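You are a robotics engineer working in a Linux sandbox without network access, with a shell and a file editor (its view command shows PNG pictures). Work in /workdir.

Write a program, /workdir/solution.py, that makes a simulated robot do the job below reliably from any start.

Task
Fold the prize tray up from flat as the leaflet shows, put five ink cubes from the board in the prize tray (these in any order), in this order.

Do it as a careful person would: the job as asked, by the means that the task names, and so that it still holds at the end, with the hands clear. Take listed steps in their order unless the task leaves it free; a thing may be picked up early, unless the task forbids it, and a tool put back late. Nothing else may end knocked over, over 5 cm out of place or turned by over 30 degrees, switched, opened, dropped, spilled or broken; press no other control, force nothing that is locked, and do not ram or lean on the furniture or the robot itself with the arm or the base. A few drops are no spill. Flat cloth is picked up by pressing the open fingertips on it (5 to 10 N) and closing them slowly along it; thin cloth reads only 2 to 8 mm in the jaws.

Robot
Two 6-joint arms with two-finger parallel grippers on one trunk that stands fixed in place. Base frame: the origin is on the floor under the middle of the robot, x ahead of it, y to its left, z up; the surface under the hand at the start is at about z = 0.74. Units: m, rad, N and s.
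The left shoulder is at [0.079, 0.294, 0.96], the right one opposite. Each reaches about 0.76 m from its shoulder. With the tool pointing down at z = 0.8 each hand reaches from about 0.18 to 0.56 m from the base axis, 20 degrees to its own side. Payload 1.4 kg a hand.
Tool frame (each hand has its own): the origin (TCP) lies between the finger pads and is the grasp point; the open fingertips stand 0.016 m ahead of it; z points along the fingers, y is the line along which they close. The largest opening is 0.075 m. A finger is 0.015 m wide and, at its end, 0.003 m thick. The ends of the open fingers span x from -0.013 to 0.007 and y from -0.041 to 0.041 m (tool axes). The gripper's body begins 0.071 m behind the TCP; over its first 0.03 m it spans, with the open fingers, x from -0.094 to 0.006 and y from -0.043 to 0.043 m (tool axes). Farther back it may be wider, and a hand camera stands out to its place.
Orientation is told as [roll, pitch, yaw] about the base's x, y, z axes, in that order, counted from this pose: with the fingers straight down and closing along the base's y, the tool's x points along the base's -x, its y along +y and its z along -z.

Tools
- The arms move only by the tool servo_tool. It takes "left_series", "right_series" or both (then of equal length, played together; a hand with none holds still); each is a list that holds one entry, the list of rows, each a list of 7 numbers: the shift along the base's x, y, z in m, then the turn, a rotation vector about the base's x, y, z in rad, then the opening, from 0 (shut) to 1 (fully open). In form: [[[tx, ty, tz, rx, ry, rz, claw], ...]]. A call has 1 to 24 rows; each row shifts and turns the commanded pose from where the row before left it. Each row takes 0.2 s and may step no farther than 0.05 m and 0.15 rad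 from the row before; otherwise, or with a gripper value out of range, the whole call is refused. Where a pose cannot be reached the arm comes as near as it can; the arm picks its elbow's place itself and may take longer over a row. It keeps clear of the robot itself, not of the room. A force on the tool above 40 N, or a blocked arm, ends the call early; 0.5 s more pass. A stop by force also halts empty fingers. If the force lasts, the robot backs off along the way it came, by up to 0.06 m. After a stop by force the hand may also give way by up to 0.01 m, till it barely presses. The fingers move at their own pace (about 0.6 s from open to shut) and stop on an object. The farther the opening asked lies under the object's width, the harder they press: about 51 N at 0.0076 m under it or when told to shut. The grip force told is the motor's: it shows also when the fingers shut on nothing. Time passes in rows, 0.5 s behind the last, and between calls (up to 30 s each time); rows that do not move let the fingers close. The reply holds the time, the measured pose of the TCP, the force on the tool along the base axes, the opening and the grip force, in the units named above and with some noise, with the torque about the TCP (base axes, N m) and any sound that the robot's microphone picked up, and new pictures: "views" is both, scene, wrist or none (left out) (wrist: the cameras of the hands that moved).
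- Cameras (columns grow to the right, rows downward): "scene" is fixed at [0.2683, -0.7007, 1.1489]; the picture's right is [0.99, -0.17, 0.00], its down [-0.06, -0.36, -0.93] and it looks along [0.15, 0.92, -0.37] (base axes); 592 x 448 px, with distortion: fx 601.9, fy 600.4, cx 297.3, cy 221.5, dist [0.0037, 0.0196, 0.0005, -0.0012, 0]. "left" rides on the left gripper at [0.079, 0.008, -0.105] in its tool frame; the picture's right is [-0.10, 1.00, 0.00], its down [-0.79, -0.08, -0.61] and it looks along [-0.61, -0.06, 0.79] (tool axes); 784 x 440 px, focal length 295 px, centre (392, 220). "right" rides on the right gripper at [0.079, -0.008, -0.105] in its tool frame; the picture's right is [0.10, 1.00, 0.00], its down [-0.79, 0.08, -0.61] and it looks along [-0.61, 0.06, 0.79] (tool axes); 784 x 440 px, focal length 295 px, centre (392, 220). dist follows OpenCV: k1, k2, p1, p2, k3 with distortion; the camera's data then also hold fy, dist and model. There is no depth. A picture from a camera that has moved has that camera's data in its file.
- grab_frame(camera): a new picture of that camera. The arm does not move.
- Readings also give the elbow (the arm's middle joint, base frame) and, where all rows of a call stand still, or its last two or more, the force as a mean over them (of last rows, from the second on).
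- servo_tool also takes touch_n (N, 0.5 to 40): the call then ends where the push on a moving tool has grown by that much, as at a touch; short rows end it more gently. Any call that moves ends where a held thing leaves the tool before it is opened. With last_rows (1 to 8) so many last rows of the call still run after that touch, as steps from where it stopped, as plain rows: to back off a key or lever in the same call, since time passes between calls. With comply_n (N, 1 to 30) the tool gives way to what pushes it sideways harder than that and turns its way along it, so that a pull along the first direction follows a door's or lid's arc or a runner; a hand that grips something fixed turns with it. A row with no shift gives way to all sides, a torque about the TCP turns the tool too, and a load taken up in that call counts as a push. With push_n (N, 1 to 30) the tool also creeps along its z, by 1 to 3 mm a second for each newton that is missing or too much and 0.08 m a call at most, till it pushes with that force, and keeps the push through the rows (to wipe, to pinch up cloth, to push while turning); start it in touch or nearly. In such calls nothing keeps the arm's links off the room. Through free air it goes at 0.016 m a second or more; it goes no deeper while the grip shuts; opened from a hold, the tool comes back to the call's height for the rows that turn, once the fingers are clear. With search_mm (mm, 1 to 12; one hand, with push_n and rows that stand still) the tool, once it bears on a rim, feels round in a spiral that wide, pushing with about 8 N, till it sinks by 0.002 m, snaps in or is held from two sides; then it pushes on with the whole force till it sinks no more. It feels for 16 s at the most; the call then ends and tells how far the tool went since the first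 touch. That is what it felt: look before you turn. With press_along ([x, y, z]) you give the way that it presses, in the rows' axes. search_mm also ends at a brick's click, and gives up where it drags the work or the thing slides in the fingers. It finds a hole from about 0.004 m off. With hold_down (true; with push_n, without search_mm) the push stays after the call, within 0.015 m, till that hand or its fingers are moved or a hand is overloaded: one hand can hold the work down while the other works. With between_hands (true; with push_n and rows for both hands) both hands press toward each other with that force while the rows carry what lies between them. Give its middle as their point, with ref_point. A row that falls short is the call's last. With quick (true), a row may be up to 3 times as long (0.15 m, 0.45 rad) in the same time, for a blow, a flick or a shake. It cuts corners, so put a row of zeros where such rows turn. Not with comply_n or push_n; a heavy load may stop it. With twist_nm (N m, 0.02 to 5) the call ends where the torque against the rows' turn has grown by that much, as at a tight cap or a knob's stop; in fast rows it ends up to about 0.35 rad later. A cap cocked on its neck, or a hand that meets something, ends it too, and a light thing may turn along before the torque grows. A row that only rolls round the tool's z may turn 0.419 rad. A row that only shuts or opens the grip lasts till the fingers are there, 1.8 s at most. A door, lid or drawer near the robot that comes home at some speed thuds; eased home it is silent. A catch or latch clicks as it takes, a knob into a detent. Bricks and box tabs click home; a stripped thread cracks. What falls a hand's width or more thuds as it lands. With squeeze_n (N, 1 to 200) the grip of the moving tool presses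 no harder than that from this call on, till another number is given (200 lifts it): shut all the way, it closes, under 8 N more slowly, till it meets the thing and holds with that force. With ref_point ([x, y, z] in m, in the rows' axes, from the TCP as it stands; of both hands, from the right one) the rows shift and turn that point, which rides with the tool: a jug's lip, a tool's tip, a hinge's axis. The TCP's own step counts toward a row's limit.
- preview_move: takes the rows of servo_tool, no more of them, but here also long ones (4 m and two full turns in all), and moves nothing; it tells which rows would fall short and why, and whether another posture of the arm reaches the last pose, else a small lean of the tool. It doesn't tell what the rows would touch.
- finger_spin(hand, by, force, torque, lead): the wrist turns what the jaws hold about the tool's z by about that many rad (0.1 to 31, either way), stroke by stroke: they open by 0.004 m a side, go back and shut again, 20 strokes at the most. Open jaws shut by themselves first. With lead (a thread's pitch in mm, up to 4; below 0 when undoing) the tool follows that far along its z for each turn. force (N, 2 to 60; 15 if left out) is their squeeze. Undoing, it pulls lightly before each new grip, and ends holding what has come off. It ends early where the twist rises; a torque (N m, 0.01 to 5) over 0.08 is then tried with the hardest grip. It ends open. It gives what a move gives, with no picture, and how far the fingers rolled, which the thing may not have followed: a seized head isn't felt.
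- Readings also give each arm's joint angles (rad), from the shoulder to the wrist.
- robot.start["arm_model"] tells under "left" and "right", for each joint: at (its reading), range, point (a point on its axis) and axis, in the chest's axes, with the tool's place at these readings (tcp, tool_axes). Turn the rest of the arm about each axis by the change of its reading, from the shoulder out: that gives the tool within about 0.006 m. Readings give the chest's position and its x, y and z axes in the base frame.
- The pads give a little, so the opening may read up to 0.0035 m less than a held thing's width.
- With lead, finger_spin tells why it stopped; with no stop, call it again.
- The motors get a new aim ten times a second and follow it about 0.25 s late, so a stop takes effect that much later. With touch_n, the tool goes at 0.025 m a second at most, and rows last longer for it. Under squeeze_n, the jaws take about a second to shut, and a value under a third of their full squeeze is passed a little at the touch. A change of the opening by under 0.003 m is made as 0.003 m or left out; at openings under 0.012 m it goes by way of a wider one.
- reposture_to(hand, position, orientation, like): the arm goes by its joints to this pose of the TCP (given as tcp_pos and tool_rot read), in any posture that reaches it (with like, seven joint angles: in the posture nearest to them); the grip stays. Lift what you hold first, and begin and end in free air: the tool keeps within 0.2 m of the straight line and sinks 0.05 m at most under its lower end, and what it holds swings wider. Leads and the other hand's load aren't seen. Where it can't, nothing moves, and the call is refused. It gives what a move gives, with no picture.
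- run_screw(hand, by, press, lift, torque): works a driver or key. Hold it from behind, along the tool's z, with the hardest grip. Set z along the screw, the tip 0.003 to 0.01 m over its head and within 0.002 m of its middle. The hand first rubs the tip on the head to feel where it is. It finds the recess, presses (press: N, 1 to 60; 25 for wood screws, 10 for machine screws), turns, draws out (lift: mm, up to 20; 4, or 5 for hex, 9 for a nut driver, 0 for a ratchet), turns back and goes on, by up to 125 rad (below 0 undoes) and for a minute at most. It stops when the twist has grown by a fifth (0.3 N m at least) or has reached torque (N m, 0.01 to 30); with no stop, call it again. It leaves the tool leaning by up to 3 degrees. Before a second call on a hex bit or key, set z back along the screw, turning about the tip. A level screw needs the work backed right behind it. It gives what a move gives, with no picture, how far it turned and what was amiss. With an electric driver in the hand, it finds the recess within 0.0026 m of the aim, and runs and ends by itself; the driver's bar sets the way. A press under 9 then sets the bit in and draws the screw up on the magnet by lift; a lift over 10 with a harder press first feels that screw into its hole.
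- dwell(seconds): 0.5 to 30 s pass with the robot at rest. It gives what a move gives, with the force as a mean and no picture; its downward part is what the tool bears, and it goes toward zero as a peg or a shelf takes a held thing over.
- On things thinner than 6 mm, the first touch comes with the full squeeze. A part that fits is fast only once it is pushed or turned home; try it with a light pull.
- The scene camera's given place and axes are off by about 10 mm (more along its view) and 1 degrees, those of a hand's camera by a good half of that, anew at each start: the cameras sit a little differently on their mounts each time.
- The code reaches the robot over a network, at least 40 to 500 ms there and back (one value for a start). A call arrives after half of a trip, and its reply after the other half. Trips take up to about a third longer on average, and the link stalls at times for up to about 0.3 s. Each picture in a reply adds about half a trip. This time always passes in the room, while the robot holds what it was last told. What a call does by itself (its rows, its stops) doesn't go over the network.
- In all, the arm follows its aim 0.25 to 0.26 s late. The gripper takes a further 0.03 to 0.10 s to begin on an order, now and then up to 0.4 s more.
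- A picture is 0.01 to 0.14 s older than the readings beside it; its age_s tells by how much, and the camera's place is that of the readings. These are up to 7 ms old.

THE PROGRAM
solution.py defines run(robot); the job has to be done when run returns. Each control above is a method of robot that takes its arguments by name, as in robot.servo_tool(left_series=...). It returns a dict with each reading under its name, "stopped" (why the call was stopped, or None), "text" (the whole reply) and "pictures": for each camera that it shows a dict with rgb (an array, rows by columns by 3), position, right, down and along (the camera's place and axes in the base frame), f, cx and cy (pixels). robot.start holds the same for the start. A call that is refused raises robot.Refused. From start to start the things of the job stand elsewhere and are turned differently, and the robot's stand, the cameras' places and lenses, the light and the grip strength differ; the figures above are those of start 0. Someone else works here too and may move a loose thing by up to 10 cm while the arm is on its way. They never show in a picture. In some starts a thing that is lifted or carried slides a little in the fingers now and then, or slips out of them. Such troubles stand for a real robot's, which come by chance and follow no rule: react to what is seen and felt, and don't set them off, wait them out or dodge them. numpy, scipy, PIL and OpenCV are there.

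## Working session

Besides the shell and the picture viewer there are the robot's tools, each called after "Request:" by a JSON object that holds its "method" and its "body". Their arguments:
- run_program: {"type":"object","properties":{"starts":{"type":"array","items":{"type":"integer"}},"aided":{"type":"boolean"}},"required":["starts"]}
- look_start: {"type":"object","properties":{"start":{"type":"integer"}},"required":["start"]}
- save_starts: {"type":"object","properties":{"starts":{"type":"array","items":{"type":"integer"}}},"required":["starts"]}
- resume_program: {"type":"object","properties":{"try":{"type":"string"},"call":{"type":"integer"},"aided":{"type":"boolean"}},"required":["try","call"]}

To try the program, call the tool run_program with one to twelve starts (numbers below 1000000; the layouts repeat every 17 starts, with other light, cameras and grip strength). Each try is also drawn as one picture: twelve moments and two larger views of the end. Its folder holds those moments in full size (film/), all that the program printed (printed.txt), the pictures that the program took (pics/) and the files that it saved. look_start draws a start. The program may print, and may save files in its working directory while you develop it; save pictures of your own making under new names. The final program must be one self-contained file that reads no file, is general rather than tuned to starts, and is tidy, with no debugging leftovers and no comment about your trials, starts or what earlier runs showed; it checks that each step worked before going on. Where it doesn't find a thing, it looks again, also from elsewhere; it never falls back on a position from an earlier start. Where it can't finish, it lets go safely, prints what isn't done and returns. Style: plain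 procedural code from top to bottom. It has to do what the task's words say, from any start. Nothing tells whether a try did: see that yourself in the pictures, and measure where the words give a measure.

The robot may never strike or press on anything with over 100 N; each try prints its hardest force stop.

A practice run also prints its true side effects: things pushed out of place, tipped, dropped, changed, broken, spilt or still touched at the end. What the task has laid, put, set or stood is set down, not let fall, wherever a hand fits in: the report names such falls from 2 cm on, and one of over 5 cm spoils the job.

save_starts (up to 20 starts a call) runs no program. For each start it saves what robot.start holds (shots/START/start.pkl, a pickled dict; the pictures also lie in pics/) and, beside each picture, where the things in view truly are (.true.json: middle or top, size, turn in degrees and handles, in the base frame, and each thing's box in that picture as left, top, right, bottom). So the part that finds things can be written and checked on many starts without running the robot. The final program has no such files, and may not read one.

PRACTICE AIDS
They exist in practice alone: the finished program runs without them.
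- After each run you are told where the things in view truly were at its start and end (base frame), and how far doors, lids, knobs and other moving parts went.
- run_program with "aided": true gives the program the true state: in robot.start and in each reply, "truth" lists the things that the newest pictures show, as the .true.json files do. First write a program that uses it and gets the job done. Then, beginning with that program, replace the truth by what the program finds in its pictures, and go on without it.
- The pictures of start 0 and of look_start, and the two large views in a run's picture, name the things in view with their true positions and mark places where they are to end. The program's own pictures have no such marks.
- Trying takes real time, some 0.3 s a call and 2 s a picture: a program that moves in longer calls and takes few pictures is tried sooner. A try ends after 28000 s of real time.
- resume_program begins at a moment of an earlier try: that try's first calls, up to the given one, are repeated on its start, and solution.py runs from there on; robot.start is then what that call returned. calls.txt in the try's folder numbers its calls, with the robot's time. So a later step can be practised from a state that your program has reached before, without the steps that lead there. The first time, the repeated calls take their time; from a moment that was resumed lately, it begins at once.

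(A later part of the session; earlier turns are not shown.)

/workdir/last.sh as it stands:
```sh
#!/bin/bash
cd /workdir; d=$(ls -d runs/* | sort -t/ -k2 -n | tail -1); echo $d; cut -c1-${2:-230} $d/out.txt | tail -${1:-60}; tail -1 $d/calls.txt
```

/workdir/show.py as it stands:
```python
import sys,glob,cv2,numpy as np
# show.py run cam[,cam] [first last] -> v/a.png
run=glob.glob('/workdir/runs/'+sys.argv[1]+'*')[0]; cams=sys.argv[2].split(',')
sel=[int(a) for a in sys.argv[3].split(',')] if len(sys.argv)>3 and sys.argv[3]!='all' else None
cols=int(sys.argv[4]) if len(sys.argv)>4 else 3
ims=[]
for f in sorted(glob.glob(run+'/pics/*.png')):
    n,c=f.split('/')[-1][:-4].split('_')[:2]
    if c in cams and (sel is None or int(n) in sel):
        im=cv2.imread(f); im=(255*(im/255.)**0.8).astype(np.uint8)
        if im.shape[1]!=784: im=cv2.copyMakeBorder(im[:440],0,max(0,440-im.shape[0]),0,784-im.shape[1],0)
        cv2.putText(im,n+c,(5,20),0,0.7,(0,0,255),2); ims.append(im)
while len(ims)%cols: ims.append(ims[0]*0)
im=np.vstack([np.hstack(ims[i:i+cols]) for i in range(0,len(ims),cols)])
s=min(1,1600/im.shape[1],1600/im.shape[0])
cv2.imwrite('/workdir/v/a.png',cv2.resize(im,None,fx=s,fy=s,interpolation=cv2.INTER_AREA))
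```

Request:
{"method": "resume_program", "body": {"try": "008_start3", "call": 71, "aided": true}}

```text
start 3: the program ran to its end; ended at 190 s after 25 calls; force stops 0; side effects: none; picture: runs/011_start3/film.png
truly, at the start (base frame, m): prize tray middle [0.371, 0.154, 0.741], turned 85.0 degrees; ink cube middle [0.402, -0.154, 0.76], turned 73.0 degrees; prize tray inside top [0.367, 0.154, 0.742], turned 85.0 degrees; ink cube middle [0.308, -0.213, 0.76], turned 74.0 degrees; ink cube middle [0.324, -0.137, 0.76], turned 80.0 degrees; ink cube middle [0.238, -0.158, 0.76], turned 82.0 degrees; ink cube middle [0.386, -0.23, 0.76], turned 81.0 degrees; prize tray left back ear middle [0.276, 0.041, 0.741], turned to 0.0 degrees (shut 90.0, open 0.0); board middle [0.316, -0.175, 0.745], turned 78.0 degrees; prize tray left outer wall middle [0.36, 0.036, 0.741], turned to 0.0 degrees (shut 90.0, open 0.0); prize tray left wall top middle [0.358, 0.012, 0.741], turned to 0.0 degrees (shut 90.0, open 0.0); prize tray left inner wall middle [0.356, -0.012, 0.741], turned to 0.0 degrees (shut 90.0, open 0.0); prize tray back wall middle [0.286, 0.162, 0.741], turned to 0.0 degrees (shut 90.0, open 0.0); leaf-stamped t-shirt middle [0.398, -0.406, 0.77], its own corners (two of the hem, then the upper outer ends) [[0.417, -0.358, 0.742], [0.412, -0.423, 0.741], [0.415, -0.49, 0.741], [0.359, -0.344, 0.741]], the middle of its top edge [0.387, -0.459, 0.767], 21% lying open; prize tray left front ear middle [0.443, 0.026, 0.741], turned to 0.0 degrees (shut 90.0, open 0.0); prize tray front wall middle [0.456, 0.146, 0.741], turned to 0.0 degrees (shut 90.0, open 0.0)
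truly, at the end (base frame, m): prize tray middle [0.338, 0.154, 0.741], turned 83.0 degrees; ink cube middle [0.402, -0.154, 0.76], turned 73.0 degrees; prize tray inside top [0.334, 0.154, 0.742], turned 83.0 degrees; ink cube middle [0.308, -0.213, 0.76], turned 74.0 degrees; ink cube middle [0.324, -0.137, 0.76], turned 80.0 degrees; ink cube middle [0.238, -0.158, 0.76], turned 82.0 degrees; ink cube middle [0.386, -0.23, 0.76], turned 81.0 degrees; prize tray back wall middle [0.253, 0.164, 0.745], turned to 10.3 degrees (shut 90.0, open 0.0); prize tray right back ear middle [0.27, 0.284, 0.745], turned to 0.4 degrees (shut 90.0, open 0.0); prize tray right outer wall middle [0.353, 0.271, 0.741], turned to 0.2 degrees (shut 90.0, open 0.0); prize tray left back ear middle [0.24, 0.044, 0.745], turned to 0.1 degrees (shut 90.0, open 0.0); prize tray left outer wall middle [0.323, 0.037, 0.741], turned to 0.3 degrees (shut 90.0, open 0.0); prize tray front wall middle [0.423, 0.143, 0.741], turned to 0.1 degrees (shut 90.0, open 0.0); prize tray right wall top middle [0.356, 0.295, 0.741], turned to -0.0 degrees (shut 90.0, open 0.0); prize tray left wall top middle [0.32, 0.013, 0.741], turned to 0.0 degrees (shut 90.0, open 0.0); prize tray right inner wall middle [0.359, 0.319, 0.741], turned to -0.0 degrees (shut 90.0, open 0.0)
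truly, parts that move: prize tray left back ear turns from 90 (shut) to 0 (open) degrees: 0 at the start, 0 to 0.1 on the way, 0.1 at the end; prize tray left outer wall turns from 90 (shut) to 0 (open) degrees: 0 at the start, 0 to 0.3 on the way, 0.3 at the end; prize tray left wall top turns from 90 (shut) to 0 (open) degrees: 0 at the start, 0 to 0 on the way, 0 at the end; prize tray left inner wall turns from 90 (shut) to 0 (open) degrees: 0 at the start, 0 to 0 on the way, 0 at the end; prize tray back wall turns from 90 (shut) to 0 (open) degrees: 0 at the start, 0 to 23.8 on the way, 10.3 at the end; prize tray left front ear turns from 90 (shut) to 0 (open) degrees: 0 at the start, 0 to 0 on the way, 0 at the end; prize tray front wall turns from 90 (shut) to 0 (open) degrees: 0 at the start, 0 to 0.1 on the way, 0.1 at the end; prize tray right outer wall turns from 90 (shut) to 0 (open) degrees: 0.3 at the start, 0.1 to 0.3 on the way, 0.2 at the end
```

```bash
cd /workdir; ./last.sh; python3 show.py 011 left,scene all 4
```

```text
runs/011_start3
76 press l at -40.7,1.4,1.7 e -2.7,1.4,-0.3 r0.8 F -1.8,0.7,13.4 w72.9  | [337, 156, 741] 84.0 t0 bw:12 
77 close l at -74.0,0.8,18.0 e -2.0,0.8,-0.0 r0.8 F -3.6,0.2,13.2 w59.1  | [338, 155, 741] 84.0 t0 bw:14 
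78 w54 l at -72.5,0.5,21.1 e -3.3,0.5,0.3 r1.0 F -3.4,0.1,11.6 w54.3  | [339, 155, 741] 84.0 t0 bw:22 
79 w48 l at -71.0,0.3,23.1 e -4.9,0.3,0.5 r1.5 F -2.7,-0.9,9.6 w47.1  | [342, 154, 741] 84.0 t0 bw:24 
80 w42 l at -70.6,-0.1,23.5 e -6.5,-0.1,0.6 r2.1 F -4.1,-0.0,11.1 w41.1  | [344, 154, 741] 84.0 t0 bw:21 
81 w34 l at -72.5,0.3,22.2 e -10.2,0.3,0.4 r2.8 F -2.2,-1.4,9.6 w33.6  | [345, 154, 753] 83.0 t11 bw:11 
82    back l at -80.4,-0.7,24.7 e -10.9,-0.7,1.0 r2.5 F 2.1,-1.5,8.0 w48.6  | [345, 154, 753] 83.0 t11 bw:11 
83 w24 l at -72.9,0.3,20.3 e -11.9,0.3,0.4 r3.1 F 2.8,-2.1,8.7 w23.1  | [343, 154, 752] 83.0 t10 bw:10 
84    back l at -80.6,0.2,22.1 e -12.2,0.2,1.0 r3.2 F -1.0,-0.4,9.3 w38.7  | [343, 154, 752] 83.0 t10 bw:10 
85 w12 l at -73.8,0.3,18.3 e -13.8,0.3,0.3 r3.5 F 0.8,-2.2,10.1 w12.0  | [340, 154, 752] 83.0 t10 bw:10 
86    back l at -81.2,0.3,18.6 e -13.7,0.3,0.7 r3.4 F 0.5,-2.0,10.0 w27.3  | [340, 154, 752] 83.0 t10 bw:10 
87 w7 l at -68.7,0.3,18.3 e -12.0,0.3,-0.1 r3.3 F -2.3,-0.8,10.0 w5.7  | [339, 154, 752] 83.0 t10 bw:10 
88    back l at -76.6,-0.2,20.0 e -12.5,-0.2,0.4 r3.3 F 1.8,-1.2,8.6 w21.9  | [339, 154, 752] 83.0 t10 bw:10 
89 w5 l at -66.7,0.2,17.7 e -13.8,0.2,-0.2 r3.6 F -3.7,0.0,7.5 w4.8  | [337, 154, 752] 83.0 t10 bw:10 
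90    back l at -73.7,-0.6,20.3 e -13.8,-0.5,-0.1 r3.9 F 3.6,-1.5,5.8 w19.8  | [337, 154, 752] 83.0 t10 bw:10 
91 w4 l at -65.9,0.6,16.7 e -16.2,0.6,-0.2 r4.6 F -5.0,-0.0,9.0 w4.2  | [337, 154, 751] 83.0 t9 bw:9 
92    back l at -71.8,-0.7,20.4 e -15.5,-0.7,-0.2 r4.6 F 2.8,-1.3,4.9 w18.3  | [337, 154, 751] 83.0 t9 bw:9 
93 unload l at -80.9,-0.6,13.9 e -5.0,0.3,1.7 r1.3 F -0.6,1.5,0.2 w18.9  | [338, 154, 741] 83.0 t0 bw:10 
94 out l at -49.8,-0.2,64.4 e -0.1,0.3,-0.9 r0.3 F 1.8,-1.8,-1.9 w18.9  | [338, 154, 741] 83.0 t0 bw:10 
96 later l at -48.3,-0.2,65.0 e 1.4,0.3,-0.2 r0.2 F 0.5,0.2,-1.6 w18.9  | [338, 154, 741] 83.0 t0 bw:10 
STATE up call 96
96 189.7 s servo_tool
```

```bash
cd /workdir; ls; cat ctl.py
```

```text
cal.pkl
ctl.py
dev.py
e1.py
kin.py
last.sh
lib0.py
lib1.py
mk.sh
pics
runs
shots
show.py
solution.py
stage0.py
start0
t_cal.py
t_cal2.py
t_fing.py
t_fr.py
t_k.py
v
vis0.py
vis1.py
JOINTS = [0, 1, 3, 4, 5, 6]
STIFF = np.array([80.0, 80.0, 80.0, 25.0, 10.0, 10.0])
STICK = np.radians([0.25, 0.65, 0.45, 0.28, 0.42, 0.38])
TABLE_Z = 0.74
CAL_MEAN = np.r_[np.zeros(14), np.radians([0.05, 0.12, 0.5, 0.75])]
CAL_SD = np.r_[np.radians([3, 1.5, 1.5, 4, 3, 5]), [0.015] * 3, np.radians([0.7, 0.7]), [0.001] * 3, np.radians([0.05, 0.08, 0.2, 0.3])]
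TIP = np.array([0.0, 0.0, 0.016])


def make_hand(robot, name):
    start = robot.start
    model = start['arm_model'][name]
    axes = np.array(model['axis'])[JOINTS]
    chest = np.array(start['chest position'])
    hand = dict(robot=robot, name=name, q0=np.array(model['at'])[JOINTS], limits=np.array(model['range'])[JOINTS],
                points=np.array(model['point'])[JOINTS] + chest, axes=axes / np.linalg.norm(axes, axis=1)[:, None],
                tcp=np.array(model['tcp']) + chest, tool=ortho(np.array(model['tool_axes']).T),
                cal=CAL_MEAN.copy(), sightings=[], slack=np.zeros(6), mount=MOUNT[name], load=np.zeros(6))
    read(hand, start)
    hand['aim'] = hand['q'].copy()
    hand['opening'] = hand['width']
    return hand


def chain(hand, q):
    R, t = np.eye(3), np.zeros(3)
    points, axes = np.zeros((6, 3)), np.zeros((6, 3))
    for i in range(6):
        points[i], axes[i] = R @ hand['points'][i] + t, R @ hand['axes'][i]
        R = R @ axrot(hand['axes'][i], q[i] - hand['q0'][i])
        t = points[i] - R @ hand['points'][i]
    return R @ hand['tcp'] + t, R @ hand['tool'], points, axes


def gravity_torque(hand, q):
    p, _, points, axes = chain(hand, q)
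    centres = np.array([(points[1] + points[2]) / 2, (points[2] + points[3]) / 2, points[4], (points[5] + p) / 2])
    weights = 9.8 * np.array([1.4, 1.0, 0.7, 0.7])
    torque = np.zeros(4)
    for k in range(4):
        first = k if k < 3 else 3
        lever = weights[first:] @ (centres[first:] - points[k + 1])
        torque[k] = lever[0] * axes[k + 1][1] - lever[1] * axes[k + 1][0]
    return torque


def true_chain(hand, q, cal=None, torque=None):
    cal = hand['cal'] if cal is None else cal
    torque = gravity_torque(hand, q) if torque is None else torque
    p, R, points, axes = chain(hand, q + cal[:6] + np.r_[0, cal[14:] * torque, 0])
    tilt = axrot([1, 0, 0], cal[9]) @ axrot([0, 1, 0], cal[10])
    base = hand['points'][0]
    return tilt @ (p + R @ cal[11:14] - base) + base + cal[6:9], tilt @ R, points + cal[6:9], axes


def inverse(hand, forward, p, R, q):
    for _ in range(40):
        p1, R1, points, axes = forward(hand, q)
        error = np.r_[p - p1, 0.3 * logr(R @ R1.T)]
        if np.linalg.norm(error) < 5e-5:
            break
        jac = np.vstack([np.cross(axes, p1 - points).T, 0.3 * axes.T])
        step = np.linalg.solve(jac.T @ jac + 5e-5 * np.eye(6), jac.T @ error)
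        q = q + step * min(1, 0.4 / np.abs(step).max())
    return q, np.linalg.norm(error)


def margin(hand, p, R, at=TIP):
    q, miss = inverse(hand, true_chain, p - R @ at, R, hand['q0'])
    if miss > 1e-3:
        return -1.0
    return min((q - hand['limits'][:, 0]).min(), (hand['limits'][:, 1] - q).min(), (2.75 - q[2]) if 0 else 9)


def read(hand, reply):
    name = hand['name']
    R = Rot.from_euler('xyz', reply[name + '_tool_rot']).as_matrix() @ R0
    q = np.array(reply[name + '_joint angles'])[JOINTS]
    hand['q'] = inverse(hand, chain, np.array(reply[name + '_tcp_pos']), R, q)[0]
    hand['width'] = reply[name + '_width']
    hand['force'] = np.array(reply[name + '_wrist_force'])
    hand['reply'] = reply


def pose(hand, at=TIP):
    p, R = true_chain(hand, hand['q'])[:2]
    return p + R @ at, R


def camera(hand, q=None):
    p, R = true_chain(hand, hand['q'] if q is None else q)[:2]
    return p + R @ hand['mount'][0], R @ hand['mount'][1]


def recalibrate(hand):
    torques = [gravity_torque(hand, s[0]) for s in hand['sightings']]

    def misfit(cal):
        out = []
        for (q, c, Rc, weight), torque in zip(hand['sightings'], torques):
            p, R = true_chain(hand, q, cal, torque)[:2]
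            out.append(weight @ np.r_[p + R @ hand['mount'][0] - c, logr(R @ hand['mount'][1] @ Rc.T)])
        return np.ravel(out)
    hand['cal'], r, _ = solve(misfit, hand['cal'], CAL_SD, CAL_MEAN, scale=2.5, iters=3)
    return r


def plan_rows(hand, way, at, step, turn, free):
    """way: (point, axes, opening in m, force in N) each, None keeps a value."""
    before = hand['aim'] + hand['slack'] + hand['load']
    if free:
        hand['aim'] = hand['q'].copy()
        before = hand['aim'] + hand['slack']
        hand['load'] = np.zeros(6)
        hand['push'] = np.zeros(3)
    q = hand['aim']
    p, R = true_chain(hand, q)[:2]
    p, opening, push = p + R @ at, hand['opening'], hand.get('push', np.zeros(3))
    last = chain(hand, before)[:2]
    rows, states = [], []
    slack = hand['slack']
    for target in way:
        p1, R1, opening1, push1 = [old if new is None else new for old, new in zip((p, R, opening, push), (*target, *[None] * 4))]
        p1, push1 = np.array(p1, float), np.array(push1, float)
        spin = logr(R1 @ R.T)
        n = int(max(1, np.ceil(max(np.linalg.norm(p1 - p) / step, np.linalg.norm(spin) / turn, np.linalg.norm(push1 - push) / 3))))
        for i in range(1, n + 1):
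            k = i / n
            pk, Rk = p + k * (p1 - p), rv(k * spin) @ R
            qk, miss = inverse(hand, true_chain, pk - Rk @ at, Rk, q)
            if miss > 1e-3 or np.abs(qk - q).max() > 0.8 or (qk < hand['limits'][:, 0] - 0.02).any() or (qk > hand['limits'][:, 1] + 0.02).any():
                raise ValueError('the %s hand cannot reach %s %s' % (hand['name'], pk.round(3), qk.round(2)))
            qk = np.clip(qk, hand['limits'][:, 0] + 0.012, hand['limits'][:, 1] - 0.012)
            slack = np.clip(slack + 8 * (qk - q), -STICK, STICK)
            q = qk
            _, _, points, axes = true_chain(hand, q)
            load = np.cross(axes, pk - points) @ (push + k * (push1 - push)) / STIFF
            now = chain(hand, np.clip(q + slack + load, hand['limits'][:, 0] + 0.005, hand['limits'][:, 1] - 0.005))[:2]
            shift, rot = now[0] - last[0], logr(now[1] @ last[1].T)
            parts = int(max(1, np.ceil(max(np.linalg.norm(shift) / 0.048, np.linalg.norm(rot) / 0.145))))
            width = opening + k * (opening1 - opening)
            for _ in range(parts):
                rows.append([float(v) for v in (*shift / parts, *rot / parts, np.clip(width / 0.075, 0, 1))])
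                states.append((q, slack, load, width, push + k * (push1 - push)))
            last = now
        p, R, opening, push = p1, R1, opening1, push1
    return rows, states


def glide(hand, way, at=TIP, step=0.03, turn=0.1, free=False, tag='', views=None, **options):
    rows, states = plan_rows(hand, way, np.array(at), step, turn, free)
    for i in range(0, len(rows), 24):
        end = min(i + 24, len(rows))
        more = dict(views=views) if views and end == len(rows) else {}
        reply = hand['robot'].servo_tool(**{hand['name'] + '_series': [rows[i:end]]}, **options, **more)
        read(hand, reply)
        hand['aim'], hand['slack'], hand['load'], hand['opening'], hand['push'] = states[end - 1]
        fault = reply['stopped'] or 'out of reach' in reply['text']
        log(hand, reply, tag, at, states[-1][0])  # DEV
        if fault:
            hand['aim'], hand['slack'], hand['load'], hand['push'] = hand['q'].copy(), np.zeros(6), np.zeros(6), np.zeros(3)
            if not hand.get('lenient'): raise ValueError('fault')
            return False
    return True


def place(hand, p, R, opening=None, at=TIP, tol=0.0015, tries=3, **options):
    for _ in range(tries):
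        ok = glide(hand, [(p, R, opening)], at, free=True, **options)
        p1, R1 = pose(hand, np.array(at))
        if not ok or (np.linalg.norm(p1 - p) < tol and np.linalg.norm(logr(R1 @ R.T)) < 6 * tol):
            break
    return ok


def snap(hand):
    reply = hand['robot'].grab_frame(camera=hand['name'])
    log(hand, reply, 'snap', TIP, None)  # DEV
    return reply['pictures'][hand['name']]
```

```bash
cd /workdir; cat kin.py dev.py stage0.py e1.py mk.sh show.py last.sh
```

```text
import numpy as np
from scipy.spatial.transform import Rotation as Rot
R0 = np.diag([-1.0, 1.0, -1.0])
def rv(v): return Rot.from_rotvec(v).as_matrix()
def logr(R): return Rot.from_matrix(R).as_rotvec()
def axrot(a, t):
    K = np.array([[0, -a[2], a[1]], [a[2], 0, -a[0]], [-a[1], a[0], 0]])
    return np.eye(3) + np.sin(t) * K + (1 - np.cos(t)) * K @ K
J = [0, 1, 3, 4, 5, 6]
class Arm:
    def __init__(s, start, h):
        m = start['arm_model'][h]
        s.q0 = np.array(m['at'])[J]; s.rng = np.array(m['range'])[J]
        s.pt = np.array(m['point'])[J] + start['chest position']
        s.ax = np.array(m['axis'])[J]; s.ax /= np.linalg.norm(s.ax, axis=1)[:, None]
        s.p = np.array(m['tcp']) + start['chest position']; s.R = np.array(m['tool_axes']).T
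    def fk(s, q):
        R = np.eye(3); t = np.zeros(3); P = []; A = []
        for i in range(6):
            P.append(R @ s.pt[i] + t); A.append(R @ s.ax[i])
            Ri = axrot(s.ax[i], q[i] - s.q0[i]); t = t + R @ (s.pt[i] - Ri @ s.pt[i]); R = R @ Ri
        return R @ s.p + t, R @ s.R, np.array(P), np.array(A)
    def ik(s, p, R, q=None):
        q = (s.q0 if q is None else q).copy()
        for it in range(60):
            pp, RR, P, A = s.fk(q)
            e = np.r_[p - pp, 0.3 * logr(R @ RR.T)]
            if np.linalg.norm(e) < 1e-4: break
            Jm = np.vstack([np.cross(A, pp - P).T, 0.3 * A.T])
            d = np.linalg.solve(Jm.T @ Jm + 1e-4 * np.eye(6), Jm.T @ e)
            q = q + d * min(1, 0.4 / np.abs(d).max())
        margin = np.minimum(q - s.rng[:, 0], s.rng[:, 1] - q)
        return q, np.linalg.norm(e), margin
def ori(yaw, fwd=0.0, side=0.0):
    """degrees: yaw about z; fwd > 0 fingers point away from the camera side; side > 0 fingers point to the tool's +y."""
    return rv([0, 0, np.radians(yaw)]) @ rv([0, -np.radians(fwd), 0]) @ rv([np.radians(side), 0, 0]) @ R0
import pickle, os
DEV = dict(n=0, truth=[], tray=None, keep=[])
def say(*a):
    open('out.txt', 'a').write(' '.join(str(x) for x in a) + '\n')
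def tr():
    T = {t['name']: t for t in DEV['truth']}
    s = ''
    if 'prize tray' in T: s += '%s %s t%s ' % ([round(1000 * v) for v in T['prize tray']['centre']], T['prize tray']['yaw'], T['prize tray']['tilt'])
    for k, t in sorted(T.items()):
        if 'now' in t and abs(t['now']) > 0.5: s += ''.join(w[0] for w in k.split()[2:]) + ':%.0f ' % t['now']
    return s
def log(hand, reply, tag, at, qgoal):
    DEV['n'] += 1
    if 'truth' in reply: DEV['truth'] = reply['truth']
    for c, pic in reply.get('pictures', {}).items():
        DEV['keep'].append(dict(n=DEV['n'], cam=c, pic=pic, tag=tag, truth=reply.get('truth'), tray=DEV['tray'], width=hand['width'], hand=hand['name'], camera=camera(hand), tool=pose(hand, np.zeros(3))))
    if qgoal is None: return
    at = np.array(at, float)
    p, R = pose(hand, at); g, Rg = true_chain(hand, qgoal)[:2]; g = g + Rg @ at
    c, T = DEV['tray'] if DEV['tray'] is not None else (np.zeros(3), np.eye(3))
    f = lambda v: ','.join('%.1f' % x for x in v)
    extra = [l for l in reply['text'].split('\n') if 'out of reach' in l or 'sound' in l or 'heard' in l]
    if tag or extra or reply['stopped']:
        say(DEV['n'], tag, hand['name'][0], 'at', f(T.T @ (p - c) * 1000), 'e', f(T.T @ (p - g) * 1000), 'r%.1f' % np.degrees(np.linalg.norm(logr(R @ Rg.T))), 'F', f(T.T @ hand['force']), 'w%.1f' % (hand['width'] * 1000), reply['stopped'] or '', *extra, '|', tr())
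def save_state(name, *things):
    strip = lambda t: {k: v for k, v in t.items() if k not in ('robot', 'reply')} if isinstance(t, dict) else t
    pickle.dump((DEV['n'], [strip(t) for t in things]), open(name + '.pkl', 'wb')); say('STATE', name, 'call', DEV['n'])
def load_state(robot, path):
    DEV['n'], things = pickle.load(open(path, 'rb'))
    for t in things:
        if isinstance(t, dict) and 'aim' in t: t['robot'] = robot; t['reply'] = robot.start
    DEV['truth'] = robot.start.get('truth', [])
    return things
def dump(): pickle.dump(DEV['keep'], open('pics.pkl', 'wb'))
def scene(hand, tag='scene'):
    log(hand, hand['robot'].grab_frame(camera='scene'), tag, TIP, hand['aim'])
def run(robot):
    try:
        exp(robot)
    except ValueError as e:
        import traceback
        say('ABORT', e, [f.lineno for f in traceback.extract_tb(e.__traceback__)])
    dump()
def tray_point(tray, x, y, z): return tray[0] + tray[1] @ np.array([x, y, z]) / 1000
def sight_flat(hand, pic, tray, search):
    c, Rc = camera(hand); c0, T = tray
    c, Rc = T.T @ (c - c0), T.T @ Rc
    if search:
        s, x, y, yaw = flat_search(pic, c, Rc, -0.05, 0.05, -0.05, 0.05, range(-9, 10, 3))
        Y = rv([0, 0, np.radians(yaw)]); c, Rc = Y.T @ (c - [x, y, 0]), Y.T @ Rc
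    c, Rc, n, med, cov = flat_fit(pic, c, Rc)
    if n < 60: say('bad sight', n); return
    TT = np.kron(np.eye(2), T); cov = TT @ cov @ TT.T + np.diag([0.0006 ** 2] * 3 + [0.003 ** 2] * 3)
    hand['sightings'].append((hand['q'].copy(), c0 + T @ c, T @ Rc, np.linalg.inv(np.linalg.cholesky(cov))))
    e = camera(hand)[0] - (c0 + T @ c)
    r = recalibrate(hand)
    say('sight', hand['name'], n, 'pred err', (e * 1000).round(1), 'rms', np.sqrt(np.mean(r ** 2)).round(2))
def calibrate(robot):
    L, R = make_hand(robot, 'left'), make_hand(robot, 'right')
    DEV['truth'] = robot.start['truth']
    t = [t for t in DEV['truth'] if t['name'] == 'prize tray'][0]
    tray = (np.array(t['centre'][:2] + [0.74]), rv([0, 0, np.radians((t['yaw'] + 180) % 180) - np.pi / 2])); DEV['tray'] = tray
    for h in (L, R):
        h['mount'] = calibrate_mount(h['name'], robot.start['pictures'][h['name']], h['width'])[:2]
    glide(R, [([0.3, -0.3, 0.93], ori(0))], free=True)
    for h, poses in ((L, [(0, 0, 150, 0, -10, 0), (-30, 0, 70, 0, 10, 20), (-30, 20, 70, -30, 0, -25), (0, 60, 70, -90, 0, 0), (-20, 110, 60, -90, 25, 20), (20, -30, 60, -80, -15, -25), (-20, -40, 70, 60, 0, 0)]),
                     (R, [(-40, -120, 120, 45, 10, 0), (-30, -90, 70, 90, 25, 0), (-60, -100, 60, 10, 10, 30), (-20, -110, 60, 70, 10, -20), (-40, -40, 60, 60, 30, 0), (-60, -130, 60, 100, 0, 20)])):
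        for i, (x, y, z, *o) in enumerate(poses):
            p = tray_point(tray, x, y, z)
            if margin(h, p, ori(*o)) < 0.05: say('skip', i); continue
            glide(h, [(p, ori(*o), 0.0), ()], free=True)
            sight_flat(h, snap(h), tray, len(h['sightings']) < 2)
        glide(h, [(pose(h)[0] + [0, 0, 0.05],), ([0.3, 0.3 if h is L else -0.25, 0.92], ori(0))], free=True)
    return L, R, tray
def relocate_flat(hand, tray):
    pic = snap(hand)
    cw, Rw = camera(hand); c0, T = tray
    c, Rc = T.T @ (cw - c0), T.T @ Rw
    s, x, y, yaw = flat_search(pic, c, Rc, -0.04, 0.04, -0.04, 0.04, range(-12, 13, 3))
    Y = rv([0, 0, np.radians(yaw)]); c, Rc = Y.T @ (c - [x, y, 0]), Y.T @ Rc
    c, Rc, n, med, cov = flat_fit(pic, c, Rc)
    T = rv([0, 0, logr(Rw @ Rc.T)[2]]); tip = c + Rc @ (Rw.T @ (pose(hand)[0] - cw)); c0 = pose(hand)[0] - T @ tip
    say('reloc', n, (c0 * 1000).round(1), np.degrees(logr(Rw @ Rc.T)).round(1))
    c0[2] = TABLE_Z
    DEV['tray'] = (c0, T)
    return c0, T
def truth_tray():
    t = [t for t in DEV['truth'] if t['name'] == 'prize tray'][0]
    DEV['tray'] = (np.array(t['centre'][:2] + [0.74]), rv([0, 0, np.radians((t['yaw'] + 180) % 180) - np.pi / 2]))
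    return DEV['tray']
def angle(name):
    return [t['now'] for t in DEV['truth'] if t['name'] == 'prize tray ' + name][0]
def exp(robot):
    L, R, tray = load_state(robot, '/workdir/runs/008_start3/up.pkl'); DEV['tray'] = tray
    c, T = tray
    c[1] -= 0.004
    W = lambda x, y, z: tray_point(tray, x, y, z)
    O = lambda s: T @ rv([0, -np.radians(s), 0]) @ ori(-90, 0, 0)
    pin = lambda w: np.array([0, w / 2, 0.016])
    w = 0.074; x = -38
    place(L, W(x, 0, 40), O(0), w, pin(w), views='both')
    place(L, W(x, 0, 10), O(0), w, pin(w))
    glide(L, [(W(x, 0, 2),), (None, None, None, [0, 0, -10])], pin(w), step=0.005, tag='press')
    def to(x, s, w, tag, **k):
        R1 = O(-s); p1 = W(x, 0, 2) - R1 @ pin(w)
        glide(L, [(p1, R1, w), ()], np.zeros(3), turn=0.05, step=0.002, tag=tag, **k)
    to(x - 5, 0, 0.058, 'close', squeeze_n=200, views='both')
    for x, s, w in ((-44, 6, 54), (-46, 12, 48), (-48, 15, 42), (-50, 15, 34), (-52, 10, 24), (-54, 0, 12), (-56, 10, 7), (-56, 20, 5), (-56, 30, 4)):
        to(x, s, w / 1000, 'w%d' % w, views='both' if w in (48, 12, 4) else None)
        if w <= 34: to(x, s, w / 1000 + 0.015, '   back'); 
    glide(L, [(pose(L)[0] + T @ [0.005, 0, 0.005], None, None, [0, 0, 0])], tag='unload')
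    glide(L, [(pose(L)[0] - pose(L)[1][:, 2] * 0.06,)], tag='out', views='both')
    robot.dwell(seconds=20); DEV['n'] += 1
    glide(L, [()], tag='later')
    save_state('up', L, R, tray)
#!/bin/bash
cd /workdir; cat kin.py vis1.py ctl.py dev.py stage0.py "$@" > solution.py
import sys,glob,cv2,numpy as np
# show.py run cam[,cam] [first last] -> v/a.png
run=glob.glob('/workdir/runs/'+sys.argv[1]+'*')[0]; cams=sys.argv[2].split(',')
sel=[int(a) for a in sys.argv[3].split(',')] if len(sys.argv)>3 and sys.argv[3]!='all' else None
cols=int(sys.argv[4]) if len(sys.argv)>4 else 3
ims=[]
for f in sorted(glob.glob(run+'/pics/*.png')):
    n,c=f.split('/')[-1][:-4].split('_')[:2]
    if c in cams and (sel is None or int(n) in sel):
        im=cv2.imread(f); im=(255*(im/255.)**0.8).astype(np.uint8)
        if im.shape[1]!=784: im=cv2.copyMakeBorder(im[:440],0,max(0,440-im.shape[0]),0,784-im.shape[1],0)
        cv2.putText(im,n+c,(5,20),0,0.7,(0,0,255),2); ims.append(im)
while len(ims)%cols: ims.append(ims[0]*0)
im=np.vstack([np.hstack(ims[i:i+cols]) for i in range(0,len(ims),cols)])
s=min(1,1600/im.shape[1],1600/im.shape[0])
cv2.imwrite('/workdir/v/a.png',cv2.resize(im,None,fx=s,fy=s,interpolation=cv2.INTER_AREA))
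#!/bin/bash
cd /workdir; d=$(ls -d runs/* | sort -t/ -k2 -n | tail -1); echo $d; cut -c1-${2:-230} $d/out.txt | tail -${1:-60}; tail -1 $d/calls.txt
```

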